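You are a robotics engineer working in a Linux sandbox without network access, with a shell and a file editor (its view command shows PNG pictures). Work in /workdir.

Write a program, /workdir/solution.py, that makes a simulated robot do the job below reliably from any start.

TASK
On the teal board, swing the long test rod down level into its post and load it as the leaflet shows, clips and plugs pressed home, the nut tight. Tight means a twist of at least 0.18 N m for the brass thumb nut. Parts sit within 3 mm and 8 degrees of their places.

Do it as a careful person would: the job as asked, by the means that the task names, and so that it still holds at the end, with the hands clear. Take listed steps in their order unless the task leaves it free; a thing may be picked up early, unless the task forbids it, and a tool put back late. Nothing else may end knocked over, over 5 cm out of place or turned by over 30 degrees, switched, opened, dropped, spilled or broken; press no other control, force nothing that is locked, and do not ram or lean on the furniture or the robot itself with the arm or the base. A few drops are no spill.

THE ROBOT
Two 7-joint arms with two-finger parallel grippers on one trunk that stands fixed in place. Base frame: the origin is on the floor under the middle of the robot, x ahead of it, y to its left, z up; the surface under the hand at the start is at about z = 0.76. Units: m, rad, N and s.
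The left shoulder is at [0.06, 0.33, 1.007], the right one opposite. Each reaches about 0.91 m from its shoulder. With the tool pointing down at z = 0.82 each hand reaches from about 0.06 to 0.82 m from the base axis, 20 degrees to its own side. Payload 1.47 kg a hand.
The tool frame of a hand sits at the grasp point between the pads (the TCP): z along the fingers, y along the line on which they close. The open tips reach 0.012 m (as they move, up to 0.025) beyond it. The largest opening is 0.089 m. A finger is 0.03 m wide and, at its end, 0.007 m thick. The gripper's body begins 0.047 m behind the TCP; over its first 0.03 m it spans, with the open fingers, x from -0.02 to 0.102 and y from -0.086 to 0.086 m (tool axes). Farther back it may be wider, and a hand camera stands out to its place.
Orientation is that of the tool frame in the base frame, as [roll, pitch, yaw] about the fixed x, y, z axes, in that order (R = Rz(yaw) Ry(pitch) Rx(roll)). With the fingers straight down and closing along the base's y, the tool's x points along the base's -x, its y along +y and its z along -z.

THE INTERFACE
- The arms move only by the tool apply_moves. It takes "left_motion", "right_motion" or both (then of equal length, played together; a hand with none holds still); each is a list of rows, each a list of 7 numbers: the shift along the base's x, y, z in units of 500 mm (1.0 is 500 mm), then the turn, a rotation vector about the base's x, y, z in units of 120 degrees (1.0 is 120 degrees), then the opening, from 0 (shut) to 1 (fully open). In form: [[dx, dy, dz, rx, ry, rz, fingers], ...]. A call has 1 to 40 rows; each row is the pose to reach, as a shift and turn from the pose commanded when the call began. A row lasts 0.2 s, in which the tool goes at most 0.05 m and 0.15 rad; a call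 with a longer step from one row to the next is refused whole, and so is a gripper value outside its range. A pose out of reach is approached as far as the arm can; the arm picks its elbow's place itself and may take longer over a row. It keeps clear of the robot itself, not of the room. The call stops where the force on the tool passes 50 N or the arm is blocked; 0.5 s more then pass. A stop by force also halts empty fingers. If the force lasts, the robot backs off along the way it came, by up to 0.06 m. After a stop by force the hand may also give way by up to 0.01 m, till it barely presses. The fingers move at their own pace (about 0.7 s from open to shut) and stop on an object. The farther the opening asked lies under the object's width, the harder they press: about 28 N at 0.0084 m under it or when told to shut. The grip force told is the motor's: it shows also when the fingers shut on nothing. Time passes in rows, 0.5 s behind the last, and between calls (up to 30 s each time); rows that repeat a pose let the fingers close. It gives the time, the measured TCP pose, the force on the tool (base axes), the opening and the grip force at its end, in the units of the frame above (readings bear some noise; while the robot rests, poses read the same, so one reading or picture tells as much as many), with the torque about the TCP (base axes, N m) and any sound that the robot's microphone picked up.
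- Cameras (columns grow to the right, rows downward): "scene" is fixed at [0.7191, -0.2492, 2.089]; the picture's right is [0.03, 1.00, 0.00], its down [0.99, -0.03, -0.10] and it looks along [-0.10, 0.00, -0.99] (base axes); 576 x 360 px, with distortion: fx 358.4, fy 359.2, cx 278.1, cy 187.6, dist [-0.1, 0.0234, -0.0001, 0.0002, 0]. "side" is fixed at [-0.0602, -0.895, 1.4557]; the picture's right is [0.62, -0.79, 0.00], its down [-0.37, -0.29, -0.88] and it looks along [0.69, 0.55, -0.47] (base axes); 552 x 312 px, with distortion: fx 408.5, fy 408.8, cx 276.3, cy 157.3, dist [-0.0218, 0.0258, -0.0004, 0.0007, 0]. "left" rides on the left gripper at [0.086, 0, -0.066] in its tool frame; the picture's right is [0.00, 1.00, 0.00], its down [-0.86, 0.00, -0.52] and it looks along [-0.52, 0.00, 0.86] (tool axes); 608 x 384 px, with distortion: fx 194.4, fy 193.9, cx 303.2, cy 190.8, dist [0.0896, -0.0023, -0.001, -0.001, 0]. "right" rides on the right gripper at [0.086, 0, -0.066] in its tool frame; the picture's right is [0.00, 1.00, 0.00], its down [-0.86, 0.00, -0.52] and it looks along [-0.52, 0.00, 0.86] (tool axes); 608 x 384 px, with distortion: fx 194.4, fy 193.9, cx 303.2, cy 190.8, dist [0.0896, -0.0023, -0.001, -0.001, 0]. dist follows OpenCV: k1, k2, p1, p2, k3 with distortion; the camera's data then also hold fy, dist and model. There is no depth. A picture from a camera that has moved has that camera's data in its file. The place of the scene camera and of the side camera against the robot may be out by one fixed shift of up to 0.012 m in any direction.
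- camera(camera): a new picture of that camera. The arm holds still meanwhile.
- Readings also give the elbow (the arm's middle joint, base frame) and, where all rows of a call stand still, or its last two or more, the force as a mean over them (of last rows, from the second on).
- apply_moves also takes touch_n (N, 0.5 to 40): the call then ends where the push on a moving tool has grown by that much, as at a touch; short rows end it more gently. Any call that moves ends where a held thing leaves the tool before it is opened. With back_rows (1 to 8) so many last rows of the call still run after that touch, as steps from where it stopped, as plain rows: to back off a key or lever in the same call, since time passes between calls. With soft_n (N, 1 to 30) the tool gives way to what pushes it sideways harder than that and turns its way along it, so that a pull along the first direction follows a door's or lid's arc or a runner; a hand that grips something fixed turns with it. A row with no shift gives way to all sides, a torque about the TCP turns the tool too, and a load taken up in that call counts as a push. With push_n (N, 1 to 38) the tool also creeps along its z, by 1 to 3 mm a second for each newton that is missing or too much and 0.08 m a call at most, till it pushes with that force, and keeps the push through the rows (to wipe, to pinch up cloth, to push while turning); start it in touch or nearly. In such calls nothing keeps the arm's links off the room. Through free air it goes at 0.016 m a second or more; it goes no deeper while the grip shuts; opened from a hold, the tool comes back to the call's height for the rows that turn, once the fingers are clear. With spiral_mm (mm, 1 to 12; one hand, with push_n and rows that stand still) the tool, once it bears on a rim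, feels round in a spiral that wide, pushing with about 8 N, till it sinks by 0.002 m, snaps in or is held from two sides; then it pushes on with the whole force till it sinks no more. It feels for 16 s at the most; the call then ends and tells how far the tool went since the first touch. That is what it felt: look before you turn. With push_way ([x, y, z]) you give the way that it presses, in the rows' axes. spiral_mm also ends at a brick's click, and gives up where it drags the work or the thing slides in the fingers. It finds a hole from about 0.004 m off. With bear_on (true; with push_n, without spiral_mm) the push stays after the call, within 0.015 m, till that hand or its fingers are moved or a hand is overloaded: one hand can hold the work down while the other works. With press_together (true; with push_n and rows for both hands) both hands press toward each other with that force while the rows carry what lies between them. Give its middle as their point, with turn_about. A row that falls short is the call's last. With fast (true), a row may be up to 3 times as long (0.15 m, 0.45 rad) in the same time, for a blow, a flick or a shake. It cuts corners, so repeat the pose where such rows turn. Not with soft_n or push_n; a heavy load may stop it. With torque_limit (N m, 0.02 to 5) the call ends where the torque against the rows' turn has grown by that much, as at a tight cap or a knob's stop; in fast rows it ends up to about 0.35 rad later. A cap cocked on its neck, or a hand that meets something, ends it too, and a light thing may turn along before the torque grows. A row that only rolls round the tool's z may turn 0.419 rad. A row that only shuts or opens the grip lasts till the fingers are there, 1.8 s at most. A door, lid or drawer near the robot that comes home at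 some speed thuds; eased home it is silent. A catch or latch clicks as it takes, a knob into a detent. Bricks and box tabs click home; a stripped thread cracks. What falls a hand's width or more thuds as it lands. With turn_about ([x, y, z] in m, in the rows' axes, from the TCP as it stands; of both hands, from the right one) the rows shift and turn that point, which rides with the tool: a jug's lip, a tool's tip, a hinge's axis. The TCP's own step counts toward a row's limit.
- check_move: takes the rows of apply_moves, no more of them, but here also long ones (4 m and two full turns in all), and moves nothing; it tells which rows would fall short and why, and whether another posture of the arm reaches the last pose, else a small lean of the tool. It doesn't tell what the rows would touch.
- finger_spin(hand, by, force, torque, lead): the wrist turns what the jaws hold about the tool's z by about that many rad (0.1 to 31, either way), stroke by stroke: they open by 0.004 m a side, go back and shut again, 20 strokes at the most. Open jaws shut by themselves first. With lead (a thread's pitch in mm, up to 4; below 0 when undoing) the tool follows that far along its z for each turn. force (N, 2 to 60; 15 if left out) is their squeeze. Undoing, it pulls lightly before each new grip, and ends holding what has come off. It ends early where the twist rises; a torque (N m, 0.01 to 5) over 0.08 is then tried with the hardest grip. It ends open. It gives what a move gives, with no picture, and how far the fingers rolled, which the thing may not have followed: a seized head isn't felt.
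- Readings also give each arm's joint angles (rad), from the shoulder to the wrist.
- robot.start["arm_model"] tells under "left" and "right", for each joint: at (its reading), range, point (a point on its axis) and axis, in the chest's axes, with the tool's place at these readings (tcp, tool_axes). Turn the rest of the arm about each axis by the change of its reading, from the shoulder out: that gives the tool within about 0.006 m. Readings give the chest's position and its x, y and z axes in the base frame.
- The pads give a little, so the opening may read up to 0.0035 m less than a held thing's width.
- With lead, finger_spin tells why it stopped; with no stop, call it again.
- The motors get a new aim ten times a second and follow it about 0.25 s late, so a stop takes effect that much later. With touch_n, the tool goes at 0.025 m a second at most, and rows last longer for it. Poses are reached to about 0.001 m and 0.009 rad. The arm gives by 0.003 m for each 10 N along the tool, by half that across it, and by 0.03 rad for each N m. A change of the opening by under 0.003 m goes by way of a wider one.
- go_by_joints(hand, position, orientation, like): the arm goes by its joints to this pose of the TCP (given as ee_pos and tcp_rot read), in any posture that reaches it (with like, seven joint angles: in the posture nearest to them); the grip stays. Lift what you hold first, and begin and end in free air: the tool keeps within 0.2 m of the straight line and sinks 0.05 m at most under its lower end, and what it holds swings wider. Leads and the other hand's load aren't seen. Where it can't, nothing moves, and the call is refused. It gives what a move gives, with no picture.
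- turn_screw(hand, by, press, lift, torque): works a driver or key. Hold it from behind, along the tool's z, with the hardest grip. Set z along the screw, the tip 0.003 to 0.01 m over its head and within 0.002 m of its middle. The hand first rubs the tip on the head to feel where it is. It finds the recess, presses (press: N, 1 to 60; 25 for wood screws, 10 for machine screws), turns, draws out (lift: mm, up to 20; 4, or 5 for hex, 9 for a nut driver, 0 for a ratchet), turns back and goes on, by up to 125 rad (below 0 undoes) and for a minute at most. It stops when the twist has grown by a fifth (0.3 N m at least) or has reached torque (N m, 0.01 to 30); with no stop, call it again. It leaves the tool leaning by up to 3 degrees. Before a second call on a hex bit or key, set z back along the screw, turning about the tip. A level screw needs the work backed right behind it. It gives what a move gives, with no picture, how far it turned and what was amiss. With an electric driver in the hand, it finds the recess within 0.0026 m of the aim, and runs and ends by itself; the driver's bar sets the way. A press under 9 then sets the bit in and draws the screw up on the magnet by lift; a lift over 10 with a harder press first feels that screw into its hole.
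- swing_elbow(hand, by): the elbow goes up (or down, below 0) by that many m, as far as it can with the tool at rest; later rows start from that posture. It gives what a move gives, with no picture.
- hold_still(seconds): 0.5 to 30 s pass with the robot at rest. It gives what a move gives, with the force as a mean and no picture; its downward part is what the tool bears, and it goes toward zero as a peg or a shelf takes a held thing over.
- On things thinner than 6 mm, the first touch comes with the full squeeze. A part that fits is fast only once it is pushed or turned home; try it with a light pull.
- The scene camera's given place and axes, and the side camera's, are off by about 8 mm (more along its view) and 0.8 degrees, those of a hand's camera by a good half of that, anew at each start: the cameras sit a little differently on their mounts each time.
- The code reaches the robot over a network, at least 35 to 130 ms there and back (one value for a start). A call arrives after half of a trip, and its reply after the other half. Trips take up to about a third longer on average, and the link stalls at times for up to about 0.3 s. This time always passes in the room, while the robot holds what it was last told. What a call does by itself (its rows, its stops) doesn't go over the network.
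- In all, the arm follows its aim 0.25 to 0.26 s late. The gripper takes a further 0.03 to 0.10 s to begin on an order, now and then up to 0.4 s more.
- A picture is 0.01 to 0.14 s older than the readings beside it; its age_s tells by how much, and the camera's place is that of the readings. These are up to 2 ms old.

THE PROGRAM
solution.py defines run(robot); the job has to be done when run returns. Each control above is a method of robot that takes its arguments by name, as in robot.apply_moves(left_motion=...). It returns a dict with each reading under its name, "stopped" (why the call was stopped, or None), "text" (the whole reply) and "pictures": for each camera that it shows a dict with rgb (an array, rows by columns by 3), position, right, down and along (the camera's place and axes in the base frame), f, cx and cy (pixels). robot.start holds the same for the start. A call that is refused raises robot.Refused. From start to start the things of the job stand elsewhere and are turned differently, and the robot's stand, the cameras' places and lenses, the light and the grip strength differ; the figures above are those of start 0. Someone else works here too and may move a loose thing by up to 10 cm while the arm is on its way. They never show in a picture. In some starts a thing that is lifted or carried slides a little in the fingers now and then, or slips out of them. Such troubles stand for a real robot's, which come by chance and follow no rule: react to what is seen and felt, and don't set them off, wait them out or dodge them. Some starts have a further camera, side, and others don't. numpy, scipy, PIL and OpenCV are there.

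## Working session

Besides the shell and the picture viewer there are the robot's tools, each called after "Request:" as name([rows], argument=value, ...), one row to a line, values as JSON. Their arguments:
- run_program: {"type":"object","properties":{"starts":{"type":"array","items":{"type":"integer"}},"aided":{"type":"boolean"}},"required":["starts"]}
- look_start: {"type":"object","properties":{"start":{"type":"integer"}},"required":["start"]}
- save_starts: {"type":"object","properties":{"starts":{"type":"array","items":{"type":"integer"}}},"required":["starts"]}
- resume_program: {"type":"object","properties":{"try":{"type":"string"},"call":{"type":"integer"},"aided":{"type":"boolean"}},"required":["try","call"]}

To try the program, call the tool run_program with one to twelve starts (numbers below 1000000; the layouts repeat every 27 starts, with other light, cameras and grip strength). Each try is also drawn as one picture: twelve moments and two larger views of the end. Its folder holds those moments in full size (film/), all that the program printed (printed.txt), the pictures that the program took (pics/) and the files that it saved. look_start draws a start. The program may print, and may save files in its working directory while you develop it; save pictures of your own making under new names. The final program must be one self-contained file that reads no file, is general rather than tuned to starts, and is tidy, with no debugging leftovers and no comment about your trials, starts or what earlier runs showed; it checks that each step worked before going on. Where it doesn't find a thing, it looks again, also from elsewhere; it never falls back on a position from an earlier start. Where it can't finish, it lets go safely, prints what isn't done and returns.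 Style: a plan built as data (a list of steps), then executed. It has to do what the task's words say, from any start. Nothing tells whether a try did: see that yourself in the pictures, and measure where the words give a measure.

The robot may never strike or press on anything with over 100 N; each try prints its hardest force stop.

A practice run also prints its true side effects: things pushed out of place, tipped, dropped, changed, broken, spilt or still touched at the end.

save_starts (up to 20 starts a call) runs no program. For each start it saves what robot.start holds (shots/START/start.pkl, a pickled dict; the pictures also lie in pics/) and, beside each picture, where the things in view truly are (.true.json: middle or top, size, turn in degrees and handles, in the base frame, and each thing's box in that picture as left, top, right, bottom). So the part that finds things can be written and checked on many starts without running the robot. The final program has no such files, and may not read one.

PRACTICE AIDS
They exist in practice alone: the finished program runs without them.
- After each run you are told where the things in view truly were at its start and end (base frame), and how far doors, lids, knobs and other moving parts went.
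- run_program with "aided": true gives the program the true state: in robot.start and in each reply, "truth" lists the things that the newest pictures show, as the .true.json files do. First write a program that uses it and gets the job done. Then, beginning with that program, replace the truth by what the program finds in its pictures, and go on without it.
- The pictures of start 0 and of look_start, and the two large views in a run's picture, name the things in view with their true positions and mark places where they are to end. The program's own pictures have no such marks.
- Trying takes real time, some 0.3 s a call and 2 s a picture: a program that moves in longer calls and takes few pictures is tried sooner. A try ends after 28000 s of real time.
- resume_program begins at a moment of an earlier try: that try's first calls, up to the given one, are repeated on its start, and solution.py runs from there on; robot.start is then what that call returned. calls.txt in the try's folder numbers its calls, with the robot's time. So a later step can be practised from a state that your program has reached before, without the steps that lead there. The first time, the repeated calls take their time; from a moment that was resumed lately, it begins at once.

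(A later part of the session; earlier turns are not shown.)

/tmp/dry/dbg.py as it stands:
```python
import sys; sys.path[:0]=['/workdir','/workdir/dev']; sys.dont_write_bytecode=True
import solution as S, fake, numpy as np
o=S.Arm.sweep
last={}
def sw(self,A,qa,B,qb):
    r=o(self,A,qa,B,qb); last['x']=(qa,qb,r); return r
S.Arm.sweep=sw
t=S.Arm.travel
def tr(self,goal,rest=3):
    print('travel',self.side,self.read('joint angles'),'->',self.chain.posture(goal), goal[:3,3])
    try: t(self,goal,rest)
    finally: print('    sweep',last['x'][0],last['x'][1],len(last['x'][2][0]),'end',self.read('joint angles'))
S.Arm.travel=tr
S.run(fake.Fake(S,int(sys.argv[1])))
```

```bash
cd /workdir; cat dev/s9_work.py dev/dbg.py
```

```text
# ---------------------------------------------------------------- doing the work

class Fitter(Bench):
    """The steps of the job. Each looks first at how things stand, so any of them can be tried again."""

    def is_home(self, part, T, above=0.0):
        """Whether a part is in its place, or no more than a given height straight above it."""
        home = self.board @ part.seat
        distance, angle = part.differ(T, shifted(home, Z * np.clip(T[2, 3] - home[2, 3], -0.002, above)))
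        return distance < 0.0025 and angle < (12 if above else 7)

    def back_off(self, arm, opening, way):
        arm.fingers(opening)
        arm.hold = None
        arm.straight(shifted(arm.tool, 0.04 * way), rest=2, touch_n=15)

    def confirm(self, arm, part):
        """Make sure that a part still lies where it was found."""
        picture = self.picture(arm, part)
        T = sharpen([picture], part, self.places[part], (0.001,) * 3 + (0.02,) * 3)
        if picture.sees(apply(T, part.shape.hull)).mean() > 0.4 and shown(picture, part, T) < 0.4:
            raise Trouble(f"the {part.name} is no longer where it was")

    def approach(self, arm, tool, width, part=None, leeway=0.0035):
        """Bring the open fingers round something, and shut them on it."""
        self.park(self.other(arm))
        arm.prepare(width + 2 * FINGER_PLAY)
        arm.travel(tool @ pose([0, 0, -0.05]))
        try:
            if part:
                self.confirm(arm, part)
            arm.settle(tool @ pose([0, 0, -0.05]), 0.5 * MM)
            if arm.straight(tool, rest=3, touch_n=4) is None:
                arm.settle(tool)
            if part:
                self.confirm(arm, part)
            if apart(arm.tool, tool)[0] > 0.003:
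                arm.failures.append(tool)
                raise Trouble("something is in the fingers' way")
            arm.fingers(0)
            if not -leeway < arm.opening - width < 0.0035:
                arm.failures.append(tool)
                raise Trouble(f"the fingers shut to {arm.opening / MM:.0f} mm instead of {width / MM:.0f}")
        except Trouble:
            self.back_off(arm, width + 2 * FINGER_PLAY, -tool[:3, 2])
            raise

    def pick(self, part, arm, grasp):
        self.approach(arm, self.places[part] @ grasp.tool, grasp.width, part, 0.7 * grasp.width if grasp.rough else 0.0035)
        start, planned = self.places.pop(part), inverse(grasp.tool) @ pose(grasp.tool[:3, 3])
        miss = offset(planned, inverse(arm.tool) @ start @ pose(grasp.tool[:3, 3]))
        T = nudged(planned, miss * [1, 0, 1, 0, 1, 0]) @ pose(-grasp.tool[:3, 3])
        arm.hold = Hold(part, T, arm.opening if grasp.rough else grasp.width, grasp.rough)
        self.rise(arm, 0.022 + part.entry * (part.differ(start, self.board @ part.seat)[0] < part.entry), 0.005)
        self.check_hold(arm)

    def rise(self, arm, most, step):
        """Go straight up, as far as there is room."""
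        hand, boxes = arm.tool @ hand_boxes(arm.opening), self.boxes()
        least = min(MM, gaps(hand, boxes).min())
        heights = itertools.takewhile(lambda h: gaps(shifted(hand, h * Z), boxes).min() >= least, np.arange(0.006, most + MM, 0.004))
        arm.straight(shifted(arm.tool, max(heights, default=0.004) * Z), step=step, rest=2)

    def still_held(self, arm):
        """Raise if the part has turned to another width in the fingers, or has left them and must lie somewhere below."""
        hold = arm.hold
        if arm.emptied:
            below, arm.hold = resting(hold.part, self.board, (arm.tool @ hold.T)[None])[0], None
            arm.fingers(hold.width)
            self.rise(arm, 0.07, 0.02)
            self.places[hold.part] = below
            raise Trouble(f"the {hold.part.name} slipped out of the fingers")
        if abs(arm.opening - hold.width) > 0.005 and not hold.rough:
            hold.width, hold.rough = arm.opening, True
            raise Trouble(f"the {hold.part.name} has turned in the fingers")

    def carry(self, arm, tool):
        """Take the held part to a tool pose, slowly and low over the board, so that it could not fall far."""
        try:
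            arm.travel(tool, preferred=functools.partial(low_ways, arm, self.board))
        finally:
            self.still_held(arm)

    def check_hold(self, arm):
        """See how the part sits between the pads now; returns how far it is from where it was thought to be."""
        self.still_held(arm)
        if arm.hold.rough:
            return 0.0
        part, picture = arm.hold.part, self.picture(arm)
        expected = picture.carrier @ arm.hold.T
        T = fit_in_hand(picture, part, expected)
        if shown(picture, part, T) < 0.4:
            return 0.0
        arm.hold.T = inverse(picture.carrier) @ T
        return np.linalg.norm(apply(T, part.shape.hull) - apply(expected, part.shape.hull), axis=1).max()

    def hover(self, arm, goal, height):
        """Bring the held part to a height above a goal pose; returns the tool's pose for the goal itself."""
        for _ in range(4):
            tool = goal @ inverse(arm.hold.T)
            above = shifted(tool, height * Z)
            distance, angle = apart(arm.tool, above)
            if distance > 0.006 or angle > 6:
                if gaps(shifted(tool, (arm.hold.part.proud + 0.004) * Z) @ hand_boxes(arm.opening), self.boxes()).min() < 0:
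                    raise Trouble(f"the {arm.hold.part.name} sits badly in the fingers")
                self.carry(arm, above)
            arm.settle(above)
            if self.check_hold(arm) < 0.0015:
                tool = goal @ inverse(arm.hold.T)
                arm.settle(shifted(tool, height * Z))
                return tool
        raise Trouble(f"the {arm.hold.part.name} does not stay put in the fingers")

    def lower(self, arm, depth):
        """Go straight down to a height, or till the touch."""
        arm.straight(shifted(arm.tool, Z * (depth - arm.tool[2, 3])), step=0.005, rest=2, touch_n=3)
        self.still_held(arm)

    def let_go(self, arm):
        part, T = arm.hold.part, arm.tool @ arm.hold.T
        self.back_off(arm, arm.opening + 2 * FINGER_PLAY, Z)
        self.places[part] = T

    def set_down(self, arm, goal):
        self.lower(arm, self.hover(arm, goal, 0.02 if arm.hold.rough else 0.012)[2, 3] - 0.003)
        self.let_go(arm)

    def put_aside(self, arm):
        """Put down what a hand holds, however it sits in the fingers."""
        self.still_held(arm)
        part, boxes = arm.hold.part, self.boxes()
        turns = part.rests + [pose(R=(arm.tool @ arm.hold.T)[:3, :3])]
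        stops = [(3.0 * (T is turns[-1]), stop) for spot in free_spots(self.board, boxes) for T in turns
                 for stop in alike(part, put_down(part, self.board, spot, [T]))]
        options = [(cost + lean_cost((stop @ inverse(arm.hold.T))[2, 2]), [shifted(stop, 0.012 * Z) @ inverse(arm.hold.T)]) for cost, stop in stops]
        self.carry(arm, choose([arm], options, arm.hold.width, boxes)[1][0])
        self.lower(arm, arm.tool[2, 3] - 0.02)
        self.let_go(arm)

    def drag(self, part):
        """Draw a part out of a tight corner with the finger tips."""
        arm, tools = plan_drag(self.arms, part, self.places[part], self.board, self.boxes(part))
        above, shift = shifted(tools[0], 0.004 * Z), tools[-1][:3, 3] - tools[0][:3, 3]
        self.park(self.other(arm))
        arm.prepare(0.0)
        arm.travel(above @ pose([0, 0, -0.05]))
        try:
            self.confirm(arm, part)
            arm.straight(above, rest=3, touch_n=4)
            if apart(arm.tool, above)[0] > 0.006:
                arm.failures.append(above)
                raise Trouble("something is in the fingers' way")
            arm.settle(above)
            arm.straight(shifted(above, -0.022 * Z), step=0.001, touch_n=4)
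            first = arm.tool[:3, 3]
            arm.push(5, 1.0)
            arm.straight(shifted(arm.tool, shift), step=0.004, rest=2, push_n=5, push_way=[0, 0, -1])
            self.places[part] = resting(part, self.board, shifted(self.places[part], arm.tool[:3, 3] - first)[None])[0]
            arm.straight(shifted(arm.tool, 0.005 * Z), rest=1)
        finally:
            arm.straight(arm.tool @ pose([0, 0, -0.04]), rest=2, touch_n=15)

    def insert(self, arm, goal):
        """Put the held part into its place, feeling for the way in, and press it as far home as this grip allows.

        Returns whether it was heard to snap in.
        """
        part, clicks = arm.hold.part, arm.clicks
        for aside in (0.0, 0.004, -0.004):
            tool = self.hover(arm, shifted(goal, -part.proud * Z), part.entry + 0.007)
            if aside:
                arm.settle(shifted(arm.tool, aside * unit(np.cross(tool[:3, 1], Z))))
            self.lower(arm, tool[2, 3] + part.proud - 0.002)
            if arm.tool[2, 3] - tool[2, 3] > part.proud + 0.0025 and arm.clicks == clicks:
                arm.push(12, spiral_mm=4)
                self.still_held(arm)
            if arm.tool[2, 3] - tool[2, 3] < max(part.proud + 0.003, part.entry / 2) or arm.clicks > clicks:
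                break
            arm.straight(shifted(arm.tool, Z * (tool[2, 3] + part.entry + 0.007 - arm.tool[2, 3])), rest=2)
        else:
            raise Trouble(f"the {part.name} does not go in")
        if part.push and not part.proud:
            arm.push(part.push, 1.6)
        self.let_go(arm)
        return arm.clicks > clicks

    def seen_in_seat(self, arm, part, heights):
        """Whether a picture from where the hand is shows a part in its place, or at one of these heights above it."""
        picture = self.picture(arm, part)
        T = in_seat([picture], part, self.board, heights)
        if shown(picture, part, T) < 0.6:
            return False
        self.places[part] = T
        return True

    def press(self, part):
        """Press a part home from above with shut fingers."""
        top = apply(self.board @ part.seat, [0, 0, part.shape.hull[:, 2].max()])
        options = [((lean / 15) ** 2, [pose(top + 0.012 * Z) @ attitude(yaw, lean) @ pose([0, 0, -tip_reach(0)])])
                   for yaw in range(0, 360, 15) for lean in (0, 8, -8, 16, -16)]
        arm, (tool,) = choose(self.arms, options, 0.0, self.boxes(part), 0.0)
        self.park(self.other(arm))
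        arm.prepare(0.0)
        arm.travel(shifted(tool, 0.01 * Z))
        clicks = arm.clicks
        arm.straight(shifted(tool, -0.014 * Z), step=0.005, rest=2, touch_n=4)
        arm.push(part.push, 4.0)
        tips = apply(arm.tool, [[x, 0, tip_reach(0)] for x in (-0.01, 0.01)])
        arm.straight(shifted(arm.tool, 0.04 * Z), rest=2)
        if arm.clicks == clicks and abs(tips[:, 2].min() - top[2]) > 0.002:
            raise Trouble(f"the {part.name} is not pressed home")
        if not self.seen_in_seat(arm, part, [0.0]) and not self.is_home(part, self.find(part)):
            raise Trouble(f"the {part.name} has not stayed in its place")

    def fit(self, part):
        """Bring a part to its place, by way of fresh grips where one won't do, and see that it is home."""
        play, snapped = (part.entry - 0.003 if part.push or part.proud else 0.0), False
        for _ in range(7):
            if self.is_home(part, self.find(part), play):
                break
            carry, direct = plan_move(self.arms, part, self.places[part], self.board, self.boxes(part))
            if carry is None:
                self.drag(part)
                continue
            self.pick(part, carry.arm, carry.grasp)
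            if not direct:
                self.set_down(carry.arm, carry.goal)
                continue
            snapped = self.insert(carry.arm, carry.goal)
            if self.seen_in_seat(carry.arm, part, [0.0] if snapped else np.arange(0, play + MM, MM)):
                break
        else:
            raise Trouble(f"the {part.name} is not in its place")
        if part.push and not snapped:
            self.press(part)

    def see_rod(self):
        tip = apply(self.rod(self.rod_angle), [0, 0.27, 0])
        for distance in (0.13, 0.25):
            angle = self.measure_rod(self.look(ROD_END, tip, distance, lambda yaws, ways: 6 * (1 + ways[:, 0])))
            if angle is not None:
                self.rod_angle = angle
                return angle
        raise Trouble("the rod's end is not in view")

    def swing_rod(self):
        """Take the rod near its end, lead it down its arc and press it into the post."""
        start = self.see_rod()

        def tools(grip, angles):
            return [self.rod(angle) @ pose([0, 0.241, -0.006]) @ grip @ pose([0, 0, -tip_reach(0.004)]) for angle in angles]
        grips = [attitude(yaw, lean) @ pose([0, 0, -0.0155 * abs(np.sin(np.radians(lean))) / 2]) for yaw in (-90, 90) for lean in range(-45, 46, 15)]
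        options = [(lean_cost(grip[2, 2]) * 2, tools(grip, np.linspace(start, 0, 6))) for grip in grips]
        arm, chosen = choose(self.arms, options, 0.004, self.boxes(ROD_END))
        grip = next(g for g, (_, option) in zip(grips, options) if np.allclose(option, chosen))
        self.approach(arm, chosen[0], 0.004)
        stopped = arm.follow(tools(grip, np.linspace(start, min(start, 7), 24)), rest=2, soft_n=15)
        stopped = stopped or arm.follow(tools(grip, np.linspace(min(start, 7), -0.8, 10)), rest=2, touch_n=8)
        if apart(arm.tool, chosen[-1])[0] < 0.012:
            arm.push(10, 1.6)
        reached = apply(inverse(self.rod(0)), (arm.tool @ inverse(grip @ pose([0, 0, -tip_reach(0.004)])))[:3, 3])
        self.rod_angle = np.degrees(np.arctan2(reached[2], reached[1]) + 0.006 / 0.241)
        self.back_off(arm, 0.004 + 2 * FINGER_PLAY, -arm.tool[:3, 2])
        if abs(self.see_rod()) > 0.5:
            raise Trouble("the rod is not level in its post")
        self.rod_angle = 0.0

    def tighten_nut(self):
        """Take the nut squarely from above and run it down the pin till it is tight."""
        if not self.is_home(NUT, self.places.get(NUT, np.eye(4)), NUT.entry - 0.003):
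            self.fit(NUT)
        width, axis = NUT.holds[0][1] * MM, apply(self.board @ NUT.seat, [0, 0, 0]) * [1, 1, 0]
        middle = axis + Z * (min(self.places[NUT][2, 3], NUT.seat[2, 3] + NUT.proud) + 0.0055)
        options = [(0.0, [pose(middle + Z * tip_reach(width)) @ attitude(yaw)]) for yaw in range(0, 360, 15)]
        arm, (tool,) = choose(self.arms, options, width, self.boxes(NUT))
        self.approach(arm, tool, width)
        arm.push(6)
        tight = 0
        for _ in range(6):
            arm.reply = self.robot.finger_spin(hand=arm.side, by=20, force=15, torque=NUT_TORQUE, lead=NUT_PITCH)
            tight = tight + 1 if "rose to the torque" in arm.reply["text"] else 0
            if tight == 2:
                break
        self.back_off(arm, width + 2 * FINGER_PLAY, Z)
        self.places[NUT] = self.board @ NUT.seat
        if not self.is_home(NUT, self.find(NUT)) or tight < 2:
            raise Trouble("the nut is not tight on the weights")

    def clear_hands(self):
        for arm in self.arms:
            if arm.hold:
                with contextlib.suppress(Trouble):
                    self.put_aside(arm)
            if arm.hold:
                self.lower(arm, TABLE)
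                self.let_go(arm)

    def withdraw(self):
        for arm in sorted(self.arms, key=lambda arm: arm.tool[2, 3]):
            self.park(arm)


NUT_TORQUE, NUT_PITCH = 0.3, 1.25
TRIES = 10
PLAN = [("find the board and the parts", Fitter.survey),
        ("press the rest post into its socket", Fitter.fit, POST),
        ("swing the rod down into the post", Fitter.swing_rod),
        ("clip the bubble level onto the rod", Fitter.fit, LEVEL),
        ("clip the saddle onto the rod's end", Fitter.fit, SADDLE),
        ("put the large weight on the saddle", Fitter.fit, LARGE),
        ("put the medium weight on it", Fitter.fit, MEDIUM),
        ("put the small weight on it", Fitter.fit, SMALL),
        ("put the thumb nut on the pin", Fitter.fit, NUT),
        ("tighten the thumb nut", Fitter.tighten_nut),
        ("press the power plug into its socket", Fitter.fit, PLUG),
        ("take the hands clear", Fitter.withdraw)]


def attempt(fitter, title, step, *arguments):
    for _ in range(TRIES):
        try:
            step(fitter, *arguments)
            print("done:", title)
            return True
        except (Trouble, fitter.robot.Refused) as trouble:
            print(f"trouble ({title}): {trouble}")
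            with contextlib.suppress(Trouble):
                fitter.clear_hands()
    return False


def run(robot):
    fitter = Fitter(robot)
    for i, step in enumerate(PLAN):
        if not attempt(fitter, *step):
            print("NOT DONE:", "; ".join(title for title, *_ in PLAN[i:-1]) or step[0])
            if fitter.board is not None:
                attempt(fitter, *PLAN[-1])
            return


# ================================================================ DEV ONLY
import pickle, time, traceback
np.set_printoptions(precision=2, suppress=True, linewidth=200)
_S = {'f': None, 'n': 0, 't': 0.0, 'calls': 0, 'log': []}
def _rel(part, T):
    f = _S['f']; c = apply(inverse(f.board) @ T, part.middle) * 1000; d, a = part.differ(T, f.board @ part.seat) if part.seat is not None else (1, 0)
    if d < .02: return 'seat+%s a%.1f' % ((apply(T, part.middle) - apply(f.board @ part.seat, part.middle)) * 1000, a)
    return '%s tilt %.0f' % (c.round(), np.degrees(np.arccos(np.clip(T[2, 2], -1, 1))))
_TRUE = {'rest post': 'forked rest post', 'bubble level': 'clip-on bubble level', 'large weight': 'large test weight', 'medium weight': 'medium test weight', 'small weight': 'small test weight', 'thumb nut': 'brass thumb nut', 'power plug': 'power link plug', 'weight saddle': 'weight saddle'}
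def _true(part, T, axes=np.eye(3)):
    t = [t for t in _S.get('truth') or [] if t['name'] == _TRUE.get(part.name)]
    return 'TRUE-est %s tilt %+.0f' % (((t[0]['centre'] - apply(T, part.middle)) @ axes * 1000).round(1), t[0].get('tilt', 0) - np.degrees(np.arccos(min(1, T[2, 2])))) if t else ''
def _say(*a): print('  [%.0f #%d p%d]' % (_S['t'], _S['calls'], _S['n']), *a, flush=True)
def _wrap(owner, name, after):
    old = getattr(owner, name) if isinstance(owner, type) else globals()[name]
    def new(*a, **k):
        r = old(*a, **k); after(r, *a, **k); return r
    setattr(owner, name, new) if isinstance(owner, type) else globals().__setitem__(name, new)
def _state(f):
    return {'board': f.board, 'easel': f.easel, 'rod': f.rod_angle, 'places': {p.name: T for p, T in f.places.items()}, 'mounts': {a.side: m for a, m in f.mounts.items()},
            'hold': {a.side: a.hold and (a.hold.part.name, a.hold.T, a.hold.width, a.hold.rough) for a in f.arms}, 'order': {a.side: a.order for a in f.arms},
            'reply': {a.side: {k: v for k, v in a.reply.items() if k not in ('pictures', 'arm_model')} for a in f.arms}, 'calls': _S['calls']}
def _picture(p, f, arm, subject=None):
    _S['calls'] += 1; _S['n'] += 1; p.number = _S['n']
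    _S['log'].append(dict(_state(f), n=_S['n'], side=arm.side, subject=subject and subject.name, carrier=p.carrier, hand=p.hand, blockers=p.blockers, fits=[], truth=_S.get('truth'),
                          jpg=cv2.imencode('.png', np.uint8(p.rgb))[1], focal=p.focal, centre=p.centre, lens=p.lens))
def _shown(r, p, part, T):
    if hasattr(p, 'number'): _S['log'][p.number - 1]['fits'].append((part.name, T, r))
def _rows(r, arm, twists, **k):
    _S['calls'] += 1; _S['t'] = arm.reply.get('time', 0)
    extra = [l for l in arm.reply['text'].splitlines() if not l.startswith(('left_', 'right_', 'time', 'chest', 'left joints', 'right joints')) and l.strip()]
    if r or 'push_n' in k or any('heard' in l for l in extra):
        h = arm.hold
        _say(arm.side, {a: b for a, b in k.items() if a != 'push_way'}, 'F', arm.read('wrist_force'), 'w%.1f' % (arm.opening * 1000), _rel(h.part, arm.tool @ h.T) if h else (arm.tool[:3, 3] - _S['f'].board[:3, 3]) * 1000, '|', ' / '.join(extra)[:260])
_wrap(Bench, 'picture', _picture); _wrap(None, 'shown', _shown); _wrap(Arm, 'rows', _rows)
def _last(k): return ','.join('%.2f' % e['fits'][-1][2] for e in _S['log'][-k:] if e['fits'])
_wrap(Bench, 'survey', lambda r, f: _say('board', f.board[:2, 3] * 1000, *['%s %s;' % (p.name[-6:], _rel(p, T)) for p, T in f.places.items()]))
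_wrap(Bench, 'inspect', lambda r, f, part, g: _say('inspect', part.name, _rel(part, g), '->', r is not None and _rel(part, r), _last(2), _true(part, g if r is None else r)))
_wrap(Bench, 'measure_rod', lambda r, f, p: _say('rod', r, _last(1)))
_wrap(None, 'plan_move', lambda r, *a: r[0] and _say('plan', 'ROUGH' * r[0].grasp.rough, r[0].arm.side, '%.1f' % r[0].cost, r[0].grasp.kind, 'direct' if r[1] else 'stage ' + _rel(a[1], r[0].goal)))
_wrap(Fitter, 'check_hold', lambda r, f, arm: _say('hold moved %.1f' % (r * 1000), _last(1), 'w%.1f' % (arm.opening * 1000), _true(arm.hold.part, arm.tool @ arm.hold.T, arm.tool[:3, :3])))
_wrap(None, 'plan_drag', lambda r, *a: _say('drag', r[0].side, (r[1][-1] - r[1][0])[:2, 3] * 1000, 'z', r[1][0][:3, 2]))
_wrap(Fitter, 'seen_in_seat', lambda r, f, arm, part, h: _say('seen in seat', r, _rel(part, f.places[part]), _last(1), _true(part, f.places[part])))
_wrap(Fitter, 'confirm', lambda r, f, arm, part: _say('confirm', _last(1)))
_wrap(Fitter, 'is_home', lambda r, f, part, T, above=0: part.differ(T, f.board @ part.seat)[0] < .02 and _say('home?', part.name, r, _rel(part, T), _last(1)))
_init = Bench.__init__
def _new_init(f, robot):
    _S['f'] = f
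    if RESUME:
        robot.start['arm_model'] = pickle.load(open('/workdir/shots/%d/start.pkl' % RESUME['layout'], 'rb'))['arm_model']
    _init(f, robot)
    spin, cam = robot.finger_spin, robot.camera
    def camera(**k):
        r = cam(**k); _S['truth'] = r.get('truth'); return r
    robot.camera = camera
    def finger_spin(**k):
        r = spin(**k); _S['calls'] += 1
        _say('spin', (np.array(r[k['hand'] + '_ee_pos']) - f.board[:3, 3]) * 1000, ' / '.join(l for l in r['text'].splitlines() if not l.startswith(('left_', 'right_', 'time', 'chest', 'left joints', 'right joints')))[:260]); return r
    robot.finger_spin = finger_spin
    if RESUME:
        e = pickle.load(open(RESUME['log'], 'rb'))[RESUME['picture'] - 1]; by = {p.name: p for p in PARTS}
        f.board, f.easel, f.rod_angle, f.places = e['board'], e['easel'], e['rod'], {by[n]: T for n, T in e['places'].items()}
        for a in f.arms:
            f.mounts[a], a.order = e['mounts'][a.side], e['order'][a.side]; h = e['hold'][a.side]; a.hold = h and Hold(by[h[0]], *h[1:])
        _S['calls'] = e['calls']
Bench.__init__ = _new_init
RESUME = None
_run = run
def run(robot):
    if RESUME: PLAN[:] = PLAN[RESUME['step']:RESUME.get('until')]
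    try: _run(robot)
    except Exception: print(traceback.format_exc())
    finally: pickle.dump(_S['log'], open('log.pk', 'wb'))
```

```bash
cd /workdir; cat dev/s7_eyes.py dev/s4_models.py
```

```text
# ---------------------------------------------------------------- finding the board

BOARD_FACE = Shape([block((280, 660), (0, 0), (771.7, 772))], spacing=5)


def planar(T, x):
    return nudged(T, np.array([x[0], x[1], 0, 0, 0, x[2]]))


def spot_board(pictures):
    """The board's rough pose: the rectangle that holds most of the teal that the pictures show. None if there is too little."""
    cell, best = 0.005, (0.0, None)
    u, v = np.meshgrid(np.arange(-80, 81) * cell, np.arange(-150, 151) * cell, indexing="ij")
    for yaw in range(-20, 21, 2):
        frame = pose([0.55, 0, 0]) @ turn(Z, yaw)
        ground = apply(frame, np.stack([u, v, np.full(u.shape, BOARD_TOP)], -1))
        teal = np.zeros(u.shape, np.float32)
        for picture in pictures:
            at = picture.project(ground)
            teal = np.maximum(teal, sample(TEAL(picture), at) * picture.inside(at))
        inside, around = (cv2.boxFilter(teal, -1, (133 + rim, 57 + rim), normalize=False, borderType=cv2.BORDER_CONSTANT)
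                          for rim in (0, 8))
        score = (2 * inside - around) / (133 * 57)
        i = np.unravel_index(np.argmax(score), score.shape)
        best = max(best, (score[i], frame @ pose([u[i], v[i], 0])), key=lambda item: item[0])
    if best[0] < 0.3:
        return None
    x = align([(p, BOARD_FACE) for p in pictures], lambda x, i: inverse(pictures[i].camera) @ planar(best[1], x),
              [0.02, 0.02, 0.05], (8, 5, 3), TEAL)
    return planar(best[1], x)


def spot_leaflet(pictures, board):
    """The leaflet's pose in the board's frame, from the grey plate printed in its corner. None if that isn't seen."""
    shifts = np.arange(-48, 49, 3) * MM
    poses = np.array([planar(LEAFLET, x) for x in itertools.product(shifts, shifts, np.radians(np.arange(-12, 13, 2)))])
    inwards = PRINT.points.mean(0) - PRINT.points[::2]
    inwards = unit(inwards - PRINT.tangents[::2] * (inwards * PRINT.tangents[::2]).sum(1, keepdims=True)) * 3.5 * MM
    contrast, count = np.zeros(len(poses)), np.full(len(poses), 20.0)
    for picture in pictures:
        local = inverse(picture.camera) @ board @ poses
        dark, light = ((PRINT.points[::2] + s * inwards) @ local[:, :3, :3].swapaxes(1, 2) + local[:, None, :3, 3] for s in (1, -1))
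        at, beside, shade = picture.pixels(dark), picture.pixels(light), np.log(colours(picture)[2] + 0.05)
        seen = (dark[..., 2] > 0.05) & (sample(depths(picture), at) > 0.1)
        contrast += (np.clip(sample(shade, beside) - sample(shade, at), -0.5, 0.5) * seen).sum(1)
        count += seen.sum(1)
    best = poses[np.argmax(contrast / count)]
    if (contrast / count).max() < 0.2:
        return None
    views = [(p, PRINT) for p in pictures if apply(inverse(p.camera) @ board @ best, PRINT.points)[:, 2].min() > 0.05]
    return planar(best, align(views, lambda x, i: inverse(views[i][0].camera) @ board @ planar(best, x), [0.005, 0.005, 0.05], (3, 2, 1.5)))


# ---------------------------------------------------------------- looking at the bench

OVERVIEWS = [("right", (-90, -90), (-0.15, 0.2), -90), ("right", (-30, -290), (0.1, -0.1), -180),
             ("right", (100, -260), (0.0, -0.45), -270), ("left", (-90, 130), (-0.15, -0.2), 90),
             ("left", (-20, 300), (0.1, 0.1), 180), ("left", (130, 130), (-0.1, 0.4), 270)]
OTHER_VIEWS = [("right", (0, -380), (-0.3, 0.0), -90), ("right", (135, -170), (0.0, -0.9), -270),
               ("right", (-40, -60), (-0.5, 0.0), -60), ("left", (40, 400), (-0.3, 0.0), 90),
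               ("left", (150, -40), (0.0, 0.9), 270), ("left", (20, 100), (-0.5, 0.0), 60),
               ("left", (100, 290), (-0.2, -0.2), 130)]


def around(point):
    return point + np.random.default_rng(0).normal(0, 0.005, (100, 3))


class Bench:
    """The arms, their cameras, and what is known of the things on the table."""

    def __init__(self, robot):
        self.robot = robot
        self.arms = self.left, self.right = [Arm(robot, side, self.obstacles) for side in ("left", "right")]
        self.mounts = {arm: CAMERA_MOUNT for arm in self.arms}
        self.board = None
        self.easel = LEAFLET @ EASEL_AT_MOST
        self.rod_angle = ROD_RAISED
        self.places = {}

    def other(self, arm):
        return self.left if arm is self.right else self.right

    def rod(self, angle):
        return self.board @ PIVOT @ turn(X, angle)

    def boxes(self, without=None):
        """Boxes round all that stands still, leaving out one part or the rod."""
        solids = [self.board @ np.concatenate([MOTOR, ROOM, [self.easel], BOARD.cores[0], PEGS])]
        solids += [[arm.chain.column for arm in self.arms]]
        solids += [] if without is ROD_END else [self.rod(self.rod_angle) @ np.array(ROD_BOXES)]
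        return np.concatenate(solids + [T @ part.solids for part, T in self.places.items() if part is not without])

    def obstacles(self, arm):
        return np.concatenate([self.boxes(), self.other(arm).body()])

    def furnish(self, picture, subject=None):
        picture.furnish(np.concatenate([picture.hand, self.boxes(subject)]), [(BOARD, self.board), (RISER_LEG, self.board)])

    def picture(self, arm, subject=None):
        """A picture from a hand's camera. The tool's place is the mean of the two readings that tell it."""
        data = self.robot.camera(camera=arm.side)["pictures"][arm.side]
        told = pose(data["position"], axes_from(data["along"], np.array(data["down"]))) @ inverse(CAMERA_MOUNT)
        tool = nudged(told, offset(told, arm.tool) / 2)
        picture = Picture(data, tool, lambda: self.mounts[arm])
        picture.arm, picture.hand = arm, tool @ hand_boxes(arm.opening)[:11]
        if self.board is None:
            picture.furnish(picture.hand, [])
        else:
            self.furnish(picture, subject)
        return picture

    def park(self, arm):
        if not arm.parked:
            arm.travel(arm.home, rest=0)

    def viewpoints(self, arms, subject, target, distance, rating):
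        """(arm, tool pose) pairs from which a camera has a free view of a point, the best first.

        rating(yaws, ways) gives the cost of each hand yaw with its way from the point to the camera.
        """
        grid = np.array(list(itertools.product(range(0, 360, 20), (-30, -15, 0, 15, 30, 50, 70), (4, 16, 30), (1, 1.25, 1.6, 2.1))))
        tools = np.array([attitude(yaw, lean) for yaw, lean in grid[:, :2]])
        cameras, off = tools @ CAMERA_MOUNT, np.radians(grid[:, 2:3])
        ways = cameras[:, :3, 1] * np.sin(off) - cameras[:, :3, 2] * np.cos(off)
        eyes = target + ways * distance * grid[:, 3:]
        tools[:, :3, 3] = eyes - cameras[:, :3, 3]
        base = rating(grid[:, 0], ways) + 3 * (grid[:, 3] - 1) + (grid[:, 1] / 60) ** 2 + (grid[:, 2] / 45) ** 2
        boxes, walls, queue = self.boxes(), self.boxes(subject), []
        rim = target + 0.016 * np.array([X, -X, Y, -Y, 0.3 * Z]) + 0.004 * Z
        covered = hidden(rim, rim[-1] + MM * Z, walls)
        for i in np.argsort(base):
            while queue and queue[0][0] < base[i]:
                yield queue.pop(0)[1:]
            cost = base[i] + 6 * (hidden(rim, eyes[i], walls) & ~covered).mean()
            if cost > base[i] + 3 or gaps(tools[i] @ hand_boxes(FULL_OPENING), boxes, 0.02).min() < 1.2 * MARGIN:
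                continue
            for arm in arms:
                q = arm.chain.posture(tools[i])
                if q is not None and gaps(arm.chain.link_boxes(q), boxes).min() > 1.2 * MARGIN:
                    effort = 0.25 * np.abs(q - arm.read("joint angles")).max() + 3 * max(0.0, 0.3 - arm.chain.slack(q))
                    effort += np.linalg.norm(target[:2] - arm.chain.points[0, :2]) + 0.3 * (not self.other(arm).parked)
                    queue = sorted(queue + [(cost + effort, arm, tools[i])], key=lambda item: item[0])
        yield from (item[1:] for item in queue)

    def look(self, subject, target, distance, rating, arms=None):
        """A picture of a point from the best viewpoint that a hand can get to."""
        for arm, tool in itertools.islice(self.viewpoints(arms or self.arms, subject, target, distance, rating), 6):
            try:
                self.park(self.other(arm))
                arm.prepare(FULL_OPENING)
                arm.travel(tool)
            except Trouble:
                continue
            return self.picture(arm, subject)
        raise Trouble("no camera could be brought to a view")

    def overviews(self, views, subject=None):
        """Wide pictures, each given as (hand, point on the board in mm, slant of the view, yaw of the hand)."""
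        pictures = []
        for side, point, slant, yaw in views:
            def rating(yaws, ways):
                return 12 * (1 - ways @ unit([*slant, 1])) + 4 * (1 - np.cos(np.radians(yaws - yaw)))
            target = apply(self.board, [point[0] * MM, point[1] * MM, BOARD_TOP])
            with contextlib.suppress(Trouble):
                pictures.append(self.look(subject, target, 0.28, rating, [getattr(self, side)]))
        return pictures

    def calibrate(self, pictures):
        """Fit the board's pose and both camera mounts to the board's edges in the pictures."""
        for shape, reaches, layer in [(BOARD_FACE, (10, 6, 4, 3), TEAL), (BOARD, (3, 2, 1.5, 1.5), None)]:
            board, known = self.board, {arm: offset(CAMERA_MOUNT, self.mounts[arm]) for arm in self.arms}

            def mount(x, arm):
                return nudged(CAMERA_MOUNT, known[arm] + (x[3:9] if arm is self.left else x[9:]))

            x = align([(p, shape) for p in pictures],
                      lambda x, i: inverse(pictures[i].carrier @ mount(x, pictures[i].arm)) @ planar(board, x),
                      [0.01, 0.01, 0.03] + ([0.008] * 3 + [0.012] * 3) * 2, reaches, layer)
            self.board, self.mounts = planar(board, x), {arm: mount(x, arm) for arm in self.arms}

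    def survey(self):
        """Find the board, set the cameras right by it, and see roughly where everything lies."""
        self.board, self.mounts = None, {arm: CAMERA_MOUNT for arm in self.arms}
        first = [self.picture(arm) for arm in self.arms]
        self.board = spot_board(first)
        if self.board is None:
            self.board = spot_board(first + [Picture(self.robot.camera(camera="scene")["pictures"]["scene"])])
        if self.board is None:
            for arm in self.arms:
                arm.straight(shifted(arm.tool, 0.04 * (Z + arm.sign * Y)), rest=2)
            raise Trouble("the teal board is not in view")
        self.places = {POST: self.board @ POST_IN_HOLDER}
        pictures = self.overviews(OVERVIEWS)
        if len(pictures) < 4:
            raise Trouble("the board could not be seen from enough sides")
        self.calibrate(first + pictures)
        self.places = {POST: self.board @ POST_IN_HOLDER}
        for picture in pictures:
            picture.furnish(picture.hand, [])
        leaflet = spot_leaflet([p for p in pictures if p.arm is self.left], self.board)
        self.easel = self.easel if leaflet is None else leaflet @ EASEL
        for picture in pictures:
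            self.furnish(picture)
        for part in (LEVEL, MEDIUM, SMALL, NUT, PLUG, LARGE, SADDLE):
            guess = self.likeliest(pictures, part, None, [])
            if guess is not None:
                self.places[part] = guess

    def spots(self, pictures, part, near=None, misses=()):
        """Where on the table, or within some 15 cm of a point, the pictures hint at a part."""
        area = TABLE_AREA
        if near is not None:
            area = [np.clip(c, low, high) + np.array([-0.15, 0.15]) for c, (low, high) in zip(apply(inverse(self.board), near), area)]
        taken = [apply(T, other.middle) for other, T in self.places.items() if other is not part]
        return likely_spots(pictures, part, self.board, area, taken + list(misses))

    def likeliest(self, pictures, part, near, tried):
        """The pose that wide pictures suggest for a part, outside of other things and away from the points tried; or None."""
        for _ in range(4):
            spots = self.spots(pictures, part, near, tried)
            if len(spots) == 0:
                break
            guess = search(pictures, part, self.board, spots)[0]
            tried.append(apply(guess, part.middle))
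            if gaps(guess @ part.solids, self.board @ np.r_[MOTOR, ROOM]).min() > -0.006:
                return guess
        return None

    def leads(self, part):
        """Poses worth a close look: the last known one, then what ever wider searches turn up."""
        searches, misses = [(OVERVIEWS, None), (OTHER_VIEWS, None)], []
        if part in self.places:
            yield self.places[part]
            near = apply(self.places[part], part.middle)
            x, y, _ = apply(inverse(self.board), near) / MM
            side, sign = ("left", 1) if near[1] > 0 else ("right", -1)
            searches.insert(0, ([(side, (x, y), (-0.3, 0), 90 * sign), (side, (x, y), (0, 0.4 * sign), 240 * sign)], near))
        for views, near in searches:
            pictures = self.overviews(views, part)
            for _ in range(2 if near is not None else 3):
                guess = self.likeliest(pictures, part, near, misses)
                if guess is not None and max(shown(picture, part, guess) for picture in pictures) > 0.45:
                    yield guess

    def inspect(self, part, guess):
        """A part's exact pose, from two close pictures of the place where it is thought to be. None if it isn't there."""
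        for _ in range(2):
            self.places[part], middle = guess, apply(guess, part.middle)
            first = self.look(part, middle, 0.13, lambda yaws, ways: 8 * (ways[:, 2] - 0.85) ** 2)
            guess = best_fit([first], part, self.board, around(middle), guess)
            if shown(first, part, guess) < 0.75:
                guess = best_fit([first], part, self.board, np.r_[self.spots([first], part, middle), around(middle)], guess)
            if shown(first, part, guess) < 0.55:
                return None
            if np.linalg.norm(apply(guess, part.middle) - middle) < 0.03:
                break
        self.places[part], middle = guess, apply(guess, part.middle)
        edge_on = guess[:3, 2] * (part is NUT and abs(guess[2, 2]) < 0.8)

        def rating(yaws, ways):
            return 8 * (ways[:, 2] - 0.7) ** 2 + 6 * np.maximum(0, ways @ unit(first.eye - middle) - 0.55) + 10 * np.abs(ways @ edge_on)
        pictures = [first, self.look(part, middle, 0.13, rating)]
        T = best_fit(pictures, part, self.board, around(middle), guess)
        clear = [shown(picture, part, T) for picture in pictures]
        if min(clear) < (0.5 if part.colour else 0.68) or np.mean(clear) < 0.7:
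            return None
        return label_on_top(pictures, part, T) if part in WEIGHTS else T

    def find(self, part):
        for guess in self.leads(part):
            with contextlib.suppress(Trouble):
                T = self.inspect(part, guess)
                if T is not None:
                    self.places[part] = T
                    return T
        self.places.pop(part, None)
        raise Trouble(f"the {part.name} is nowhere to be seen")

    def measure_rod(self, picture):
        """The rod's angle, from its free end in a picture."""
        angles = np.arange(-2, 60, 0.1)
        poses = np.array([self.rod(angle) for angle in angles])
        best = np.argmax(match([picture], ROD_END, poses, 0.8 * MM)[0])
        return angles[best] if shown(picture, ROD_END, poses[best]) > 0.6 else None

# ---------------------------------------------------------------- the kit (mm; board frame: origin under the board's middle, on the floor)

def about(size, middle=0.0):
    return middle - size / 2, middle + size / 2


def block(size, at, heights):
    return box(about(size[0], at[0]), about(size[1], at[1]), heights)


SIGNS = list(itertools.product((-1, 1), repeat=2))
SLAB = block((280, 660), (0, 0), (760, 772))
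PLATE = block((150, 390), (35, 0), (772, 778))
POST_SOCKET = block((24.5, 30.2), (20, 75), (778, 792))
PLUG_SOCKET = block((20.3, 34.3), (-20, -165), (778, 792))
POST_HOLDER = block((18, 24), (30, -260), (772, 788))
HOLDERS = [block((12.8, 28.1), (-60, -270), (772, 785.7)), block((4.4, 20), (-90, -180), (772, 786.2)),
           block((4.5, 28), (50, 260), (772, 790)), POST_HOLDER]
CORNERS = [box((35 + a * x0, 35 + a * 83.7), (b * y0, b * y1), (772, 777))
           for a, b in SIGNS for x0, y0, y1 in ((76, 177.5, 196.3), (57.7, 196.3, 203.6))]
PEGS = [tube(6.6, (772, 775.7), at=(x, y, 0)) for x, y in ((-90, -100), (-90, 100), (-90, 180), (-45, 270))]
PEG_BOXES = np.array(PEGS)
BOARD = Shape([SLAB, PLATE, POST_SOCKET, PLUG_SOCKET] + HOLDERS + CORNERS, PEGS, spacing=4,
              loops=[("face", block((4.4, 19.2), (-20, -165), (778, 792)))])

PIVOT = pose([0.020, -0.135, 0.857])
MOTOR = [box((27, 66), (-172, -93), (778, 912)), box((34, 108), (-192, -98), (815, 925)),
         box((8, 30), (-145, -125), (847, 867)), box((-12, 75), (-192, -160), (778, 785)),
         box((42, 108), (-75, 105), (-32, 32), pose([0, -0.128, 0.905]) @ turn(X, 38))]
ROD_BOXES = [box((-2, 2), (-12, 304), (-8, 8))] + [box((-6.5, 6.5), about(3, s), (2.5, 5.5)) for s in (126, 152, 262, 296)]
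ROD_RAISED = 54.8
LEAFLET = pose([0.186, 0.298, 0.760])
SHEET = turn(Y, 28) @ pose(R=axes_from(-X, Z))
EASEL = box((-212, 212), (0, 302), (-110, 2), SHEET)
EASEL_AT_MOST = box((-275, 275), (-30, 302), (-110, 40), SHEET)
PRINT = Shape(loops=[("face", box((106, 197.5), (33.5, 69), (0, 1), SHEET))], spacing=3)
RISER_LEG = Shape(tubes=[tube(22, (760, 836), at=(182, -99, 0)), tube(38, (760, 766), at=(182, -99, 0))], spacing=3)
ROOM = [box((-175, 700), (-1200, 560), (660, 760)), box((200, 900), (520, 1200), (660, 1000)),
        box((155, 600), (-620, -70), (836, 858)), *RISER_LEG.tubes,
        box((205, 600), (-620, -70), (760, 836)), box((163, 600), (-620, -420), (760, 900)),
        box((175, 212), (-270, -190), (858, 888)), box((186, 200), (-420, -60), (858, 868)),
        box((225, 600), (-620, -70), (858, 920)), box((192, 310), (-75, -12), (845, 890)),
        box((270, 400), (-160, 10), (858, 972))]
```

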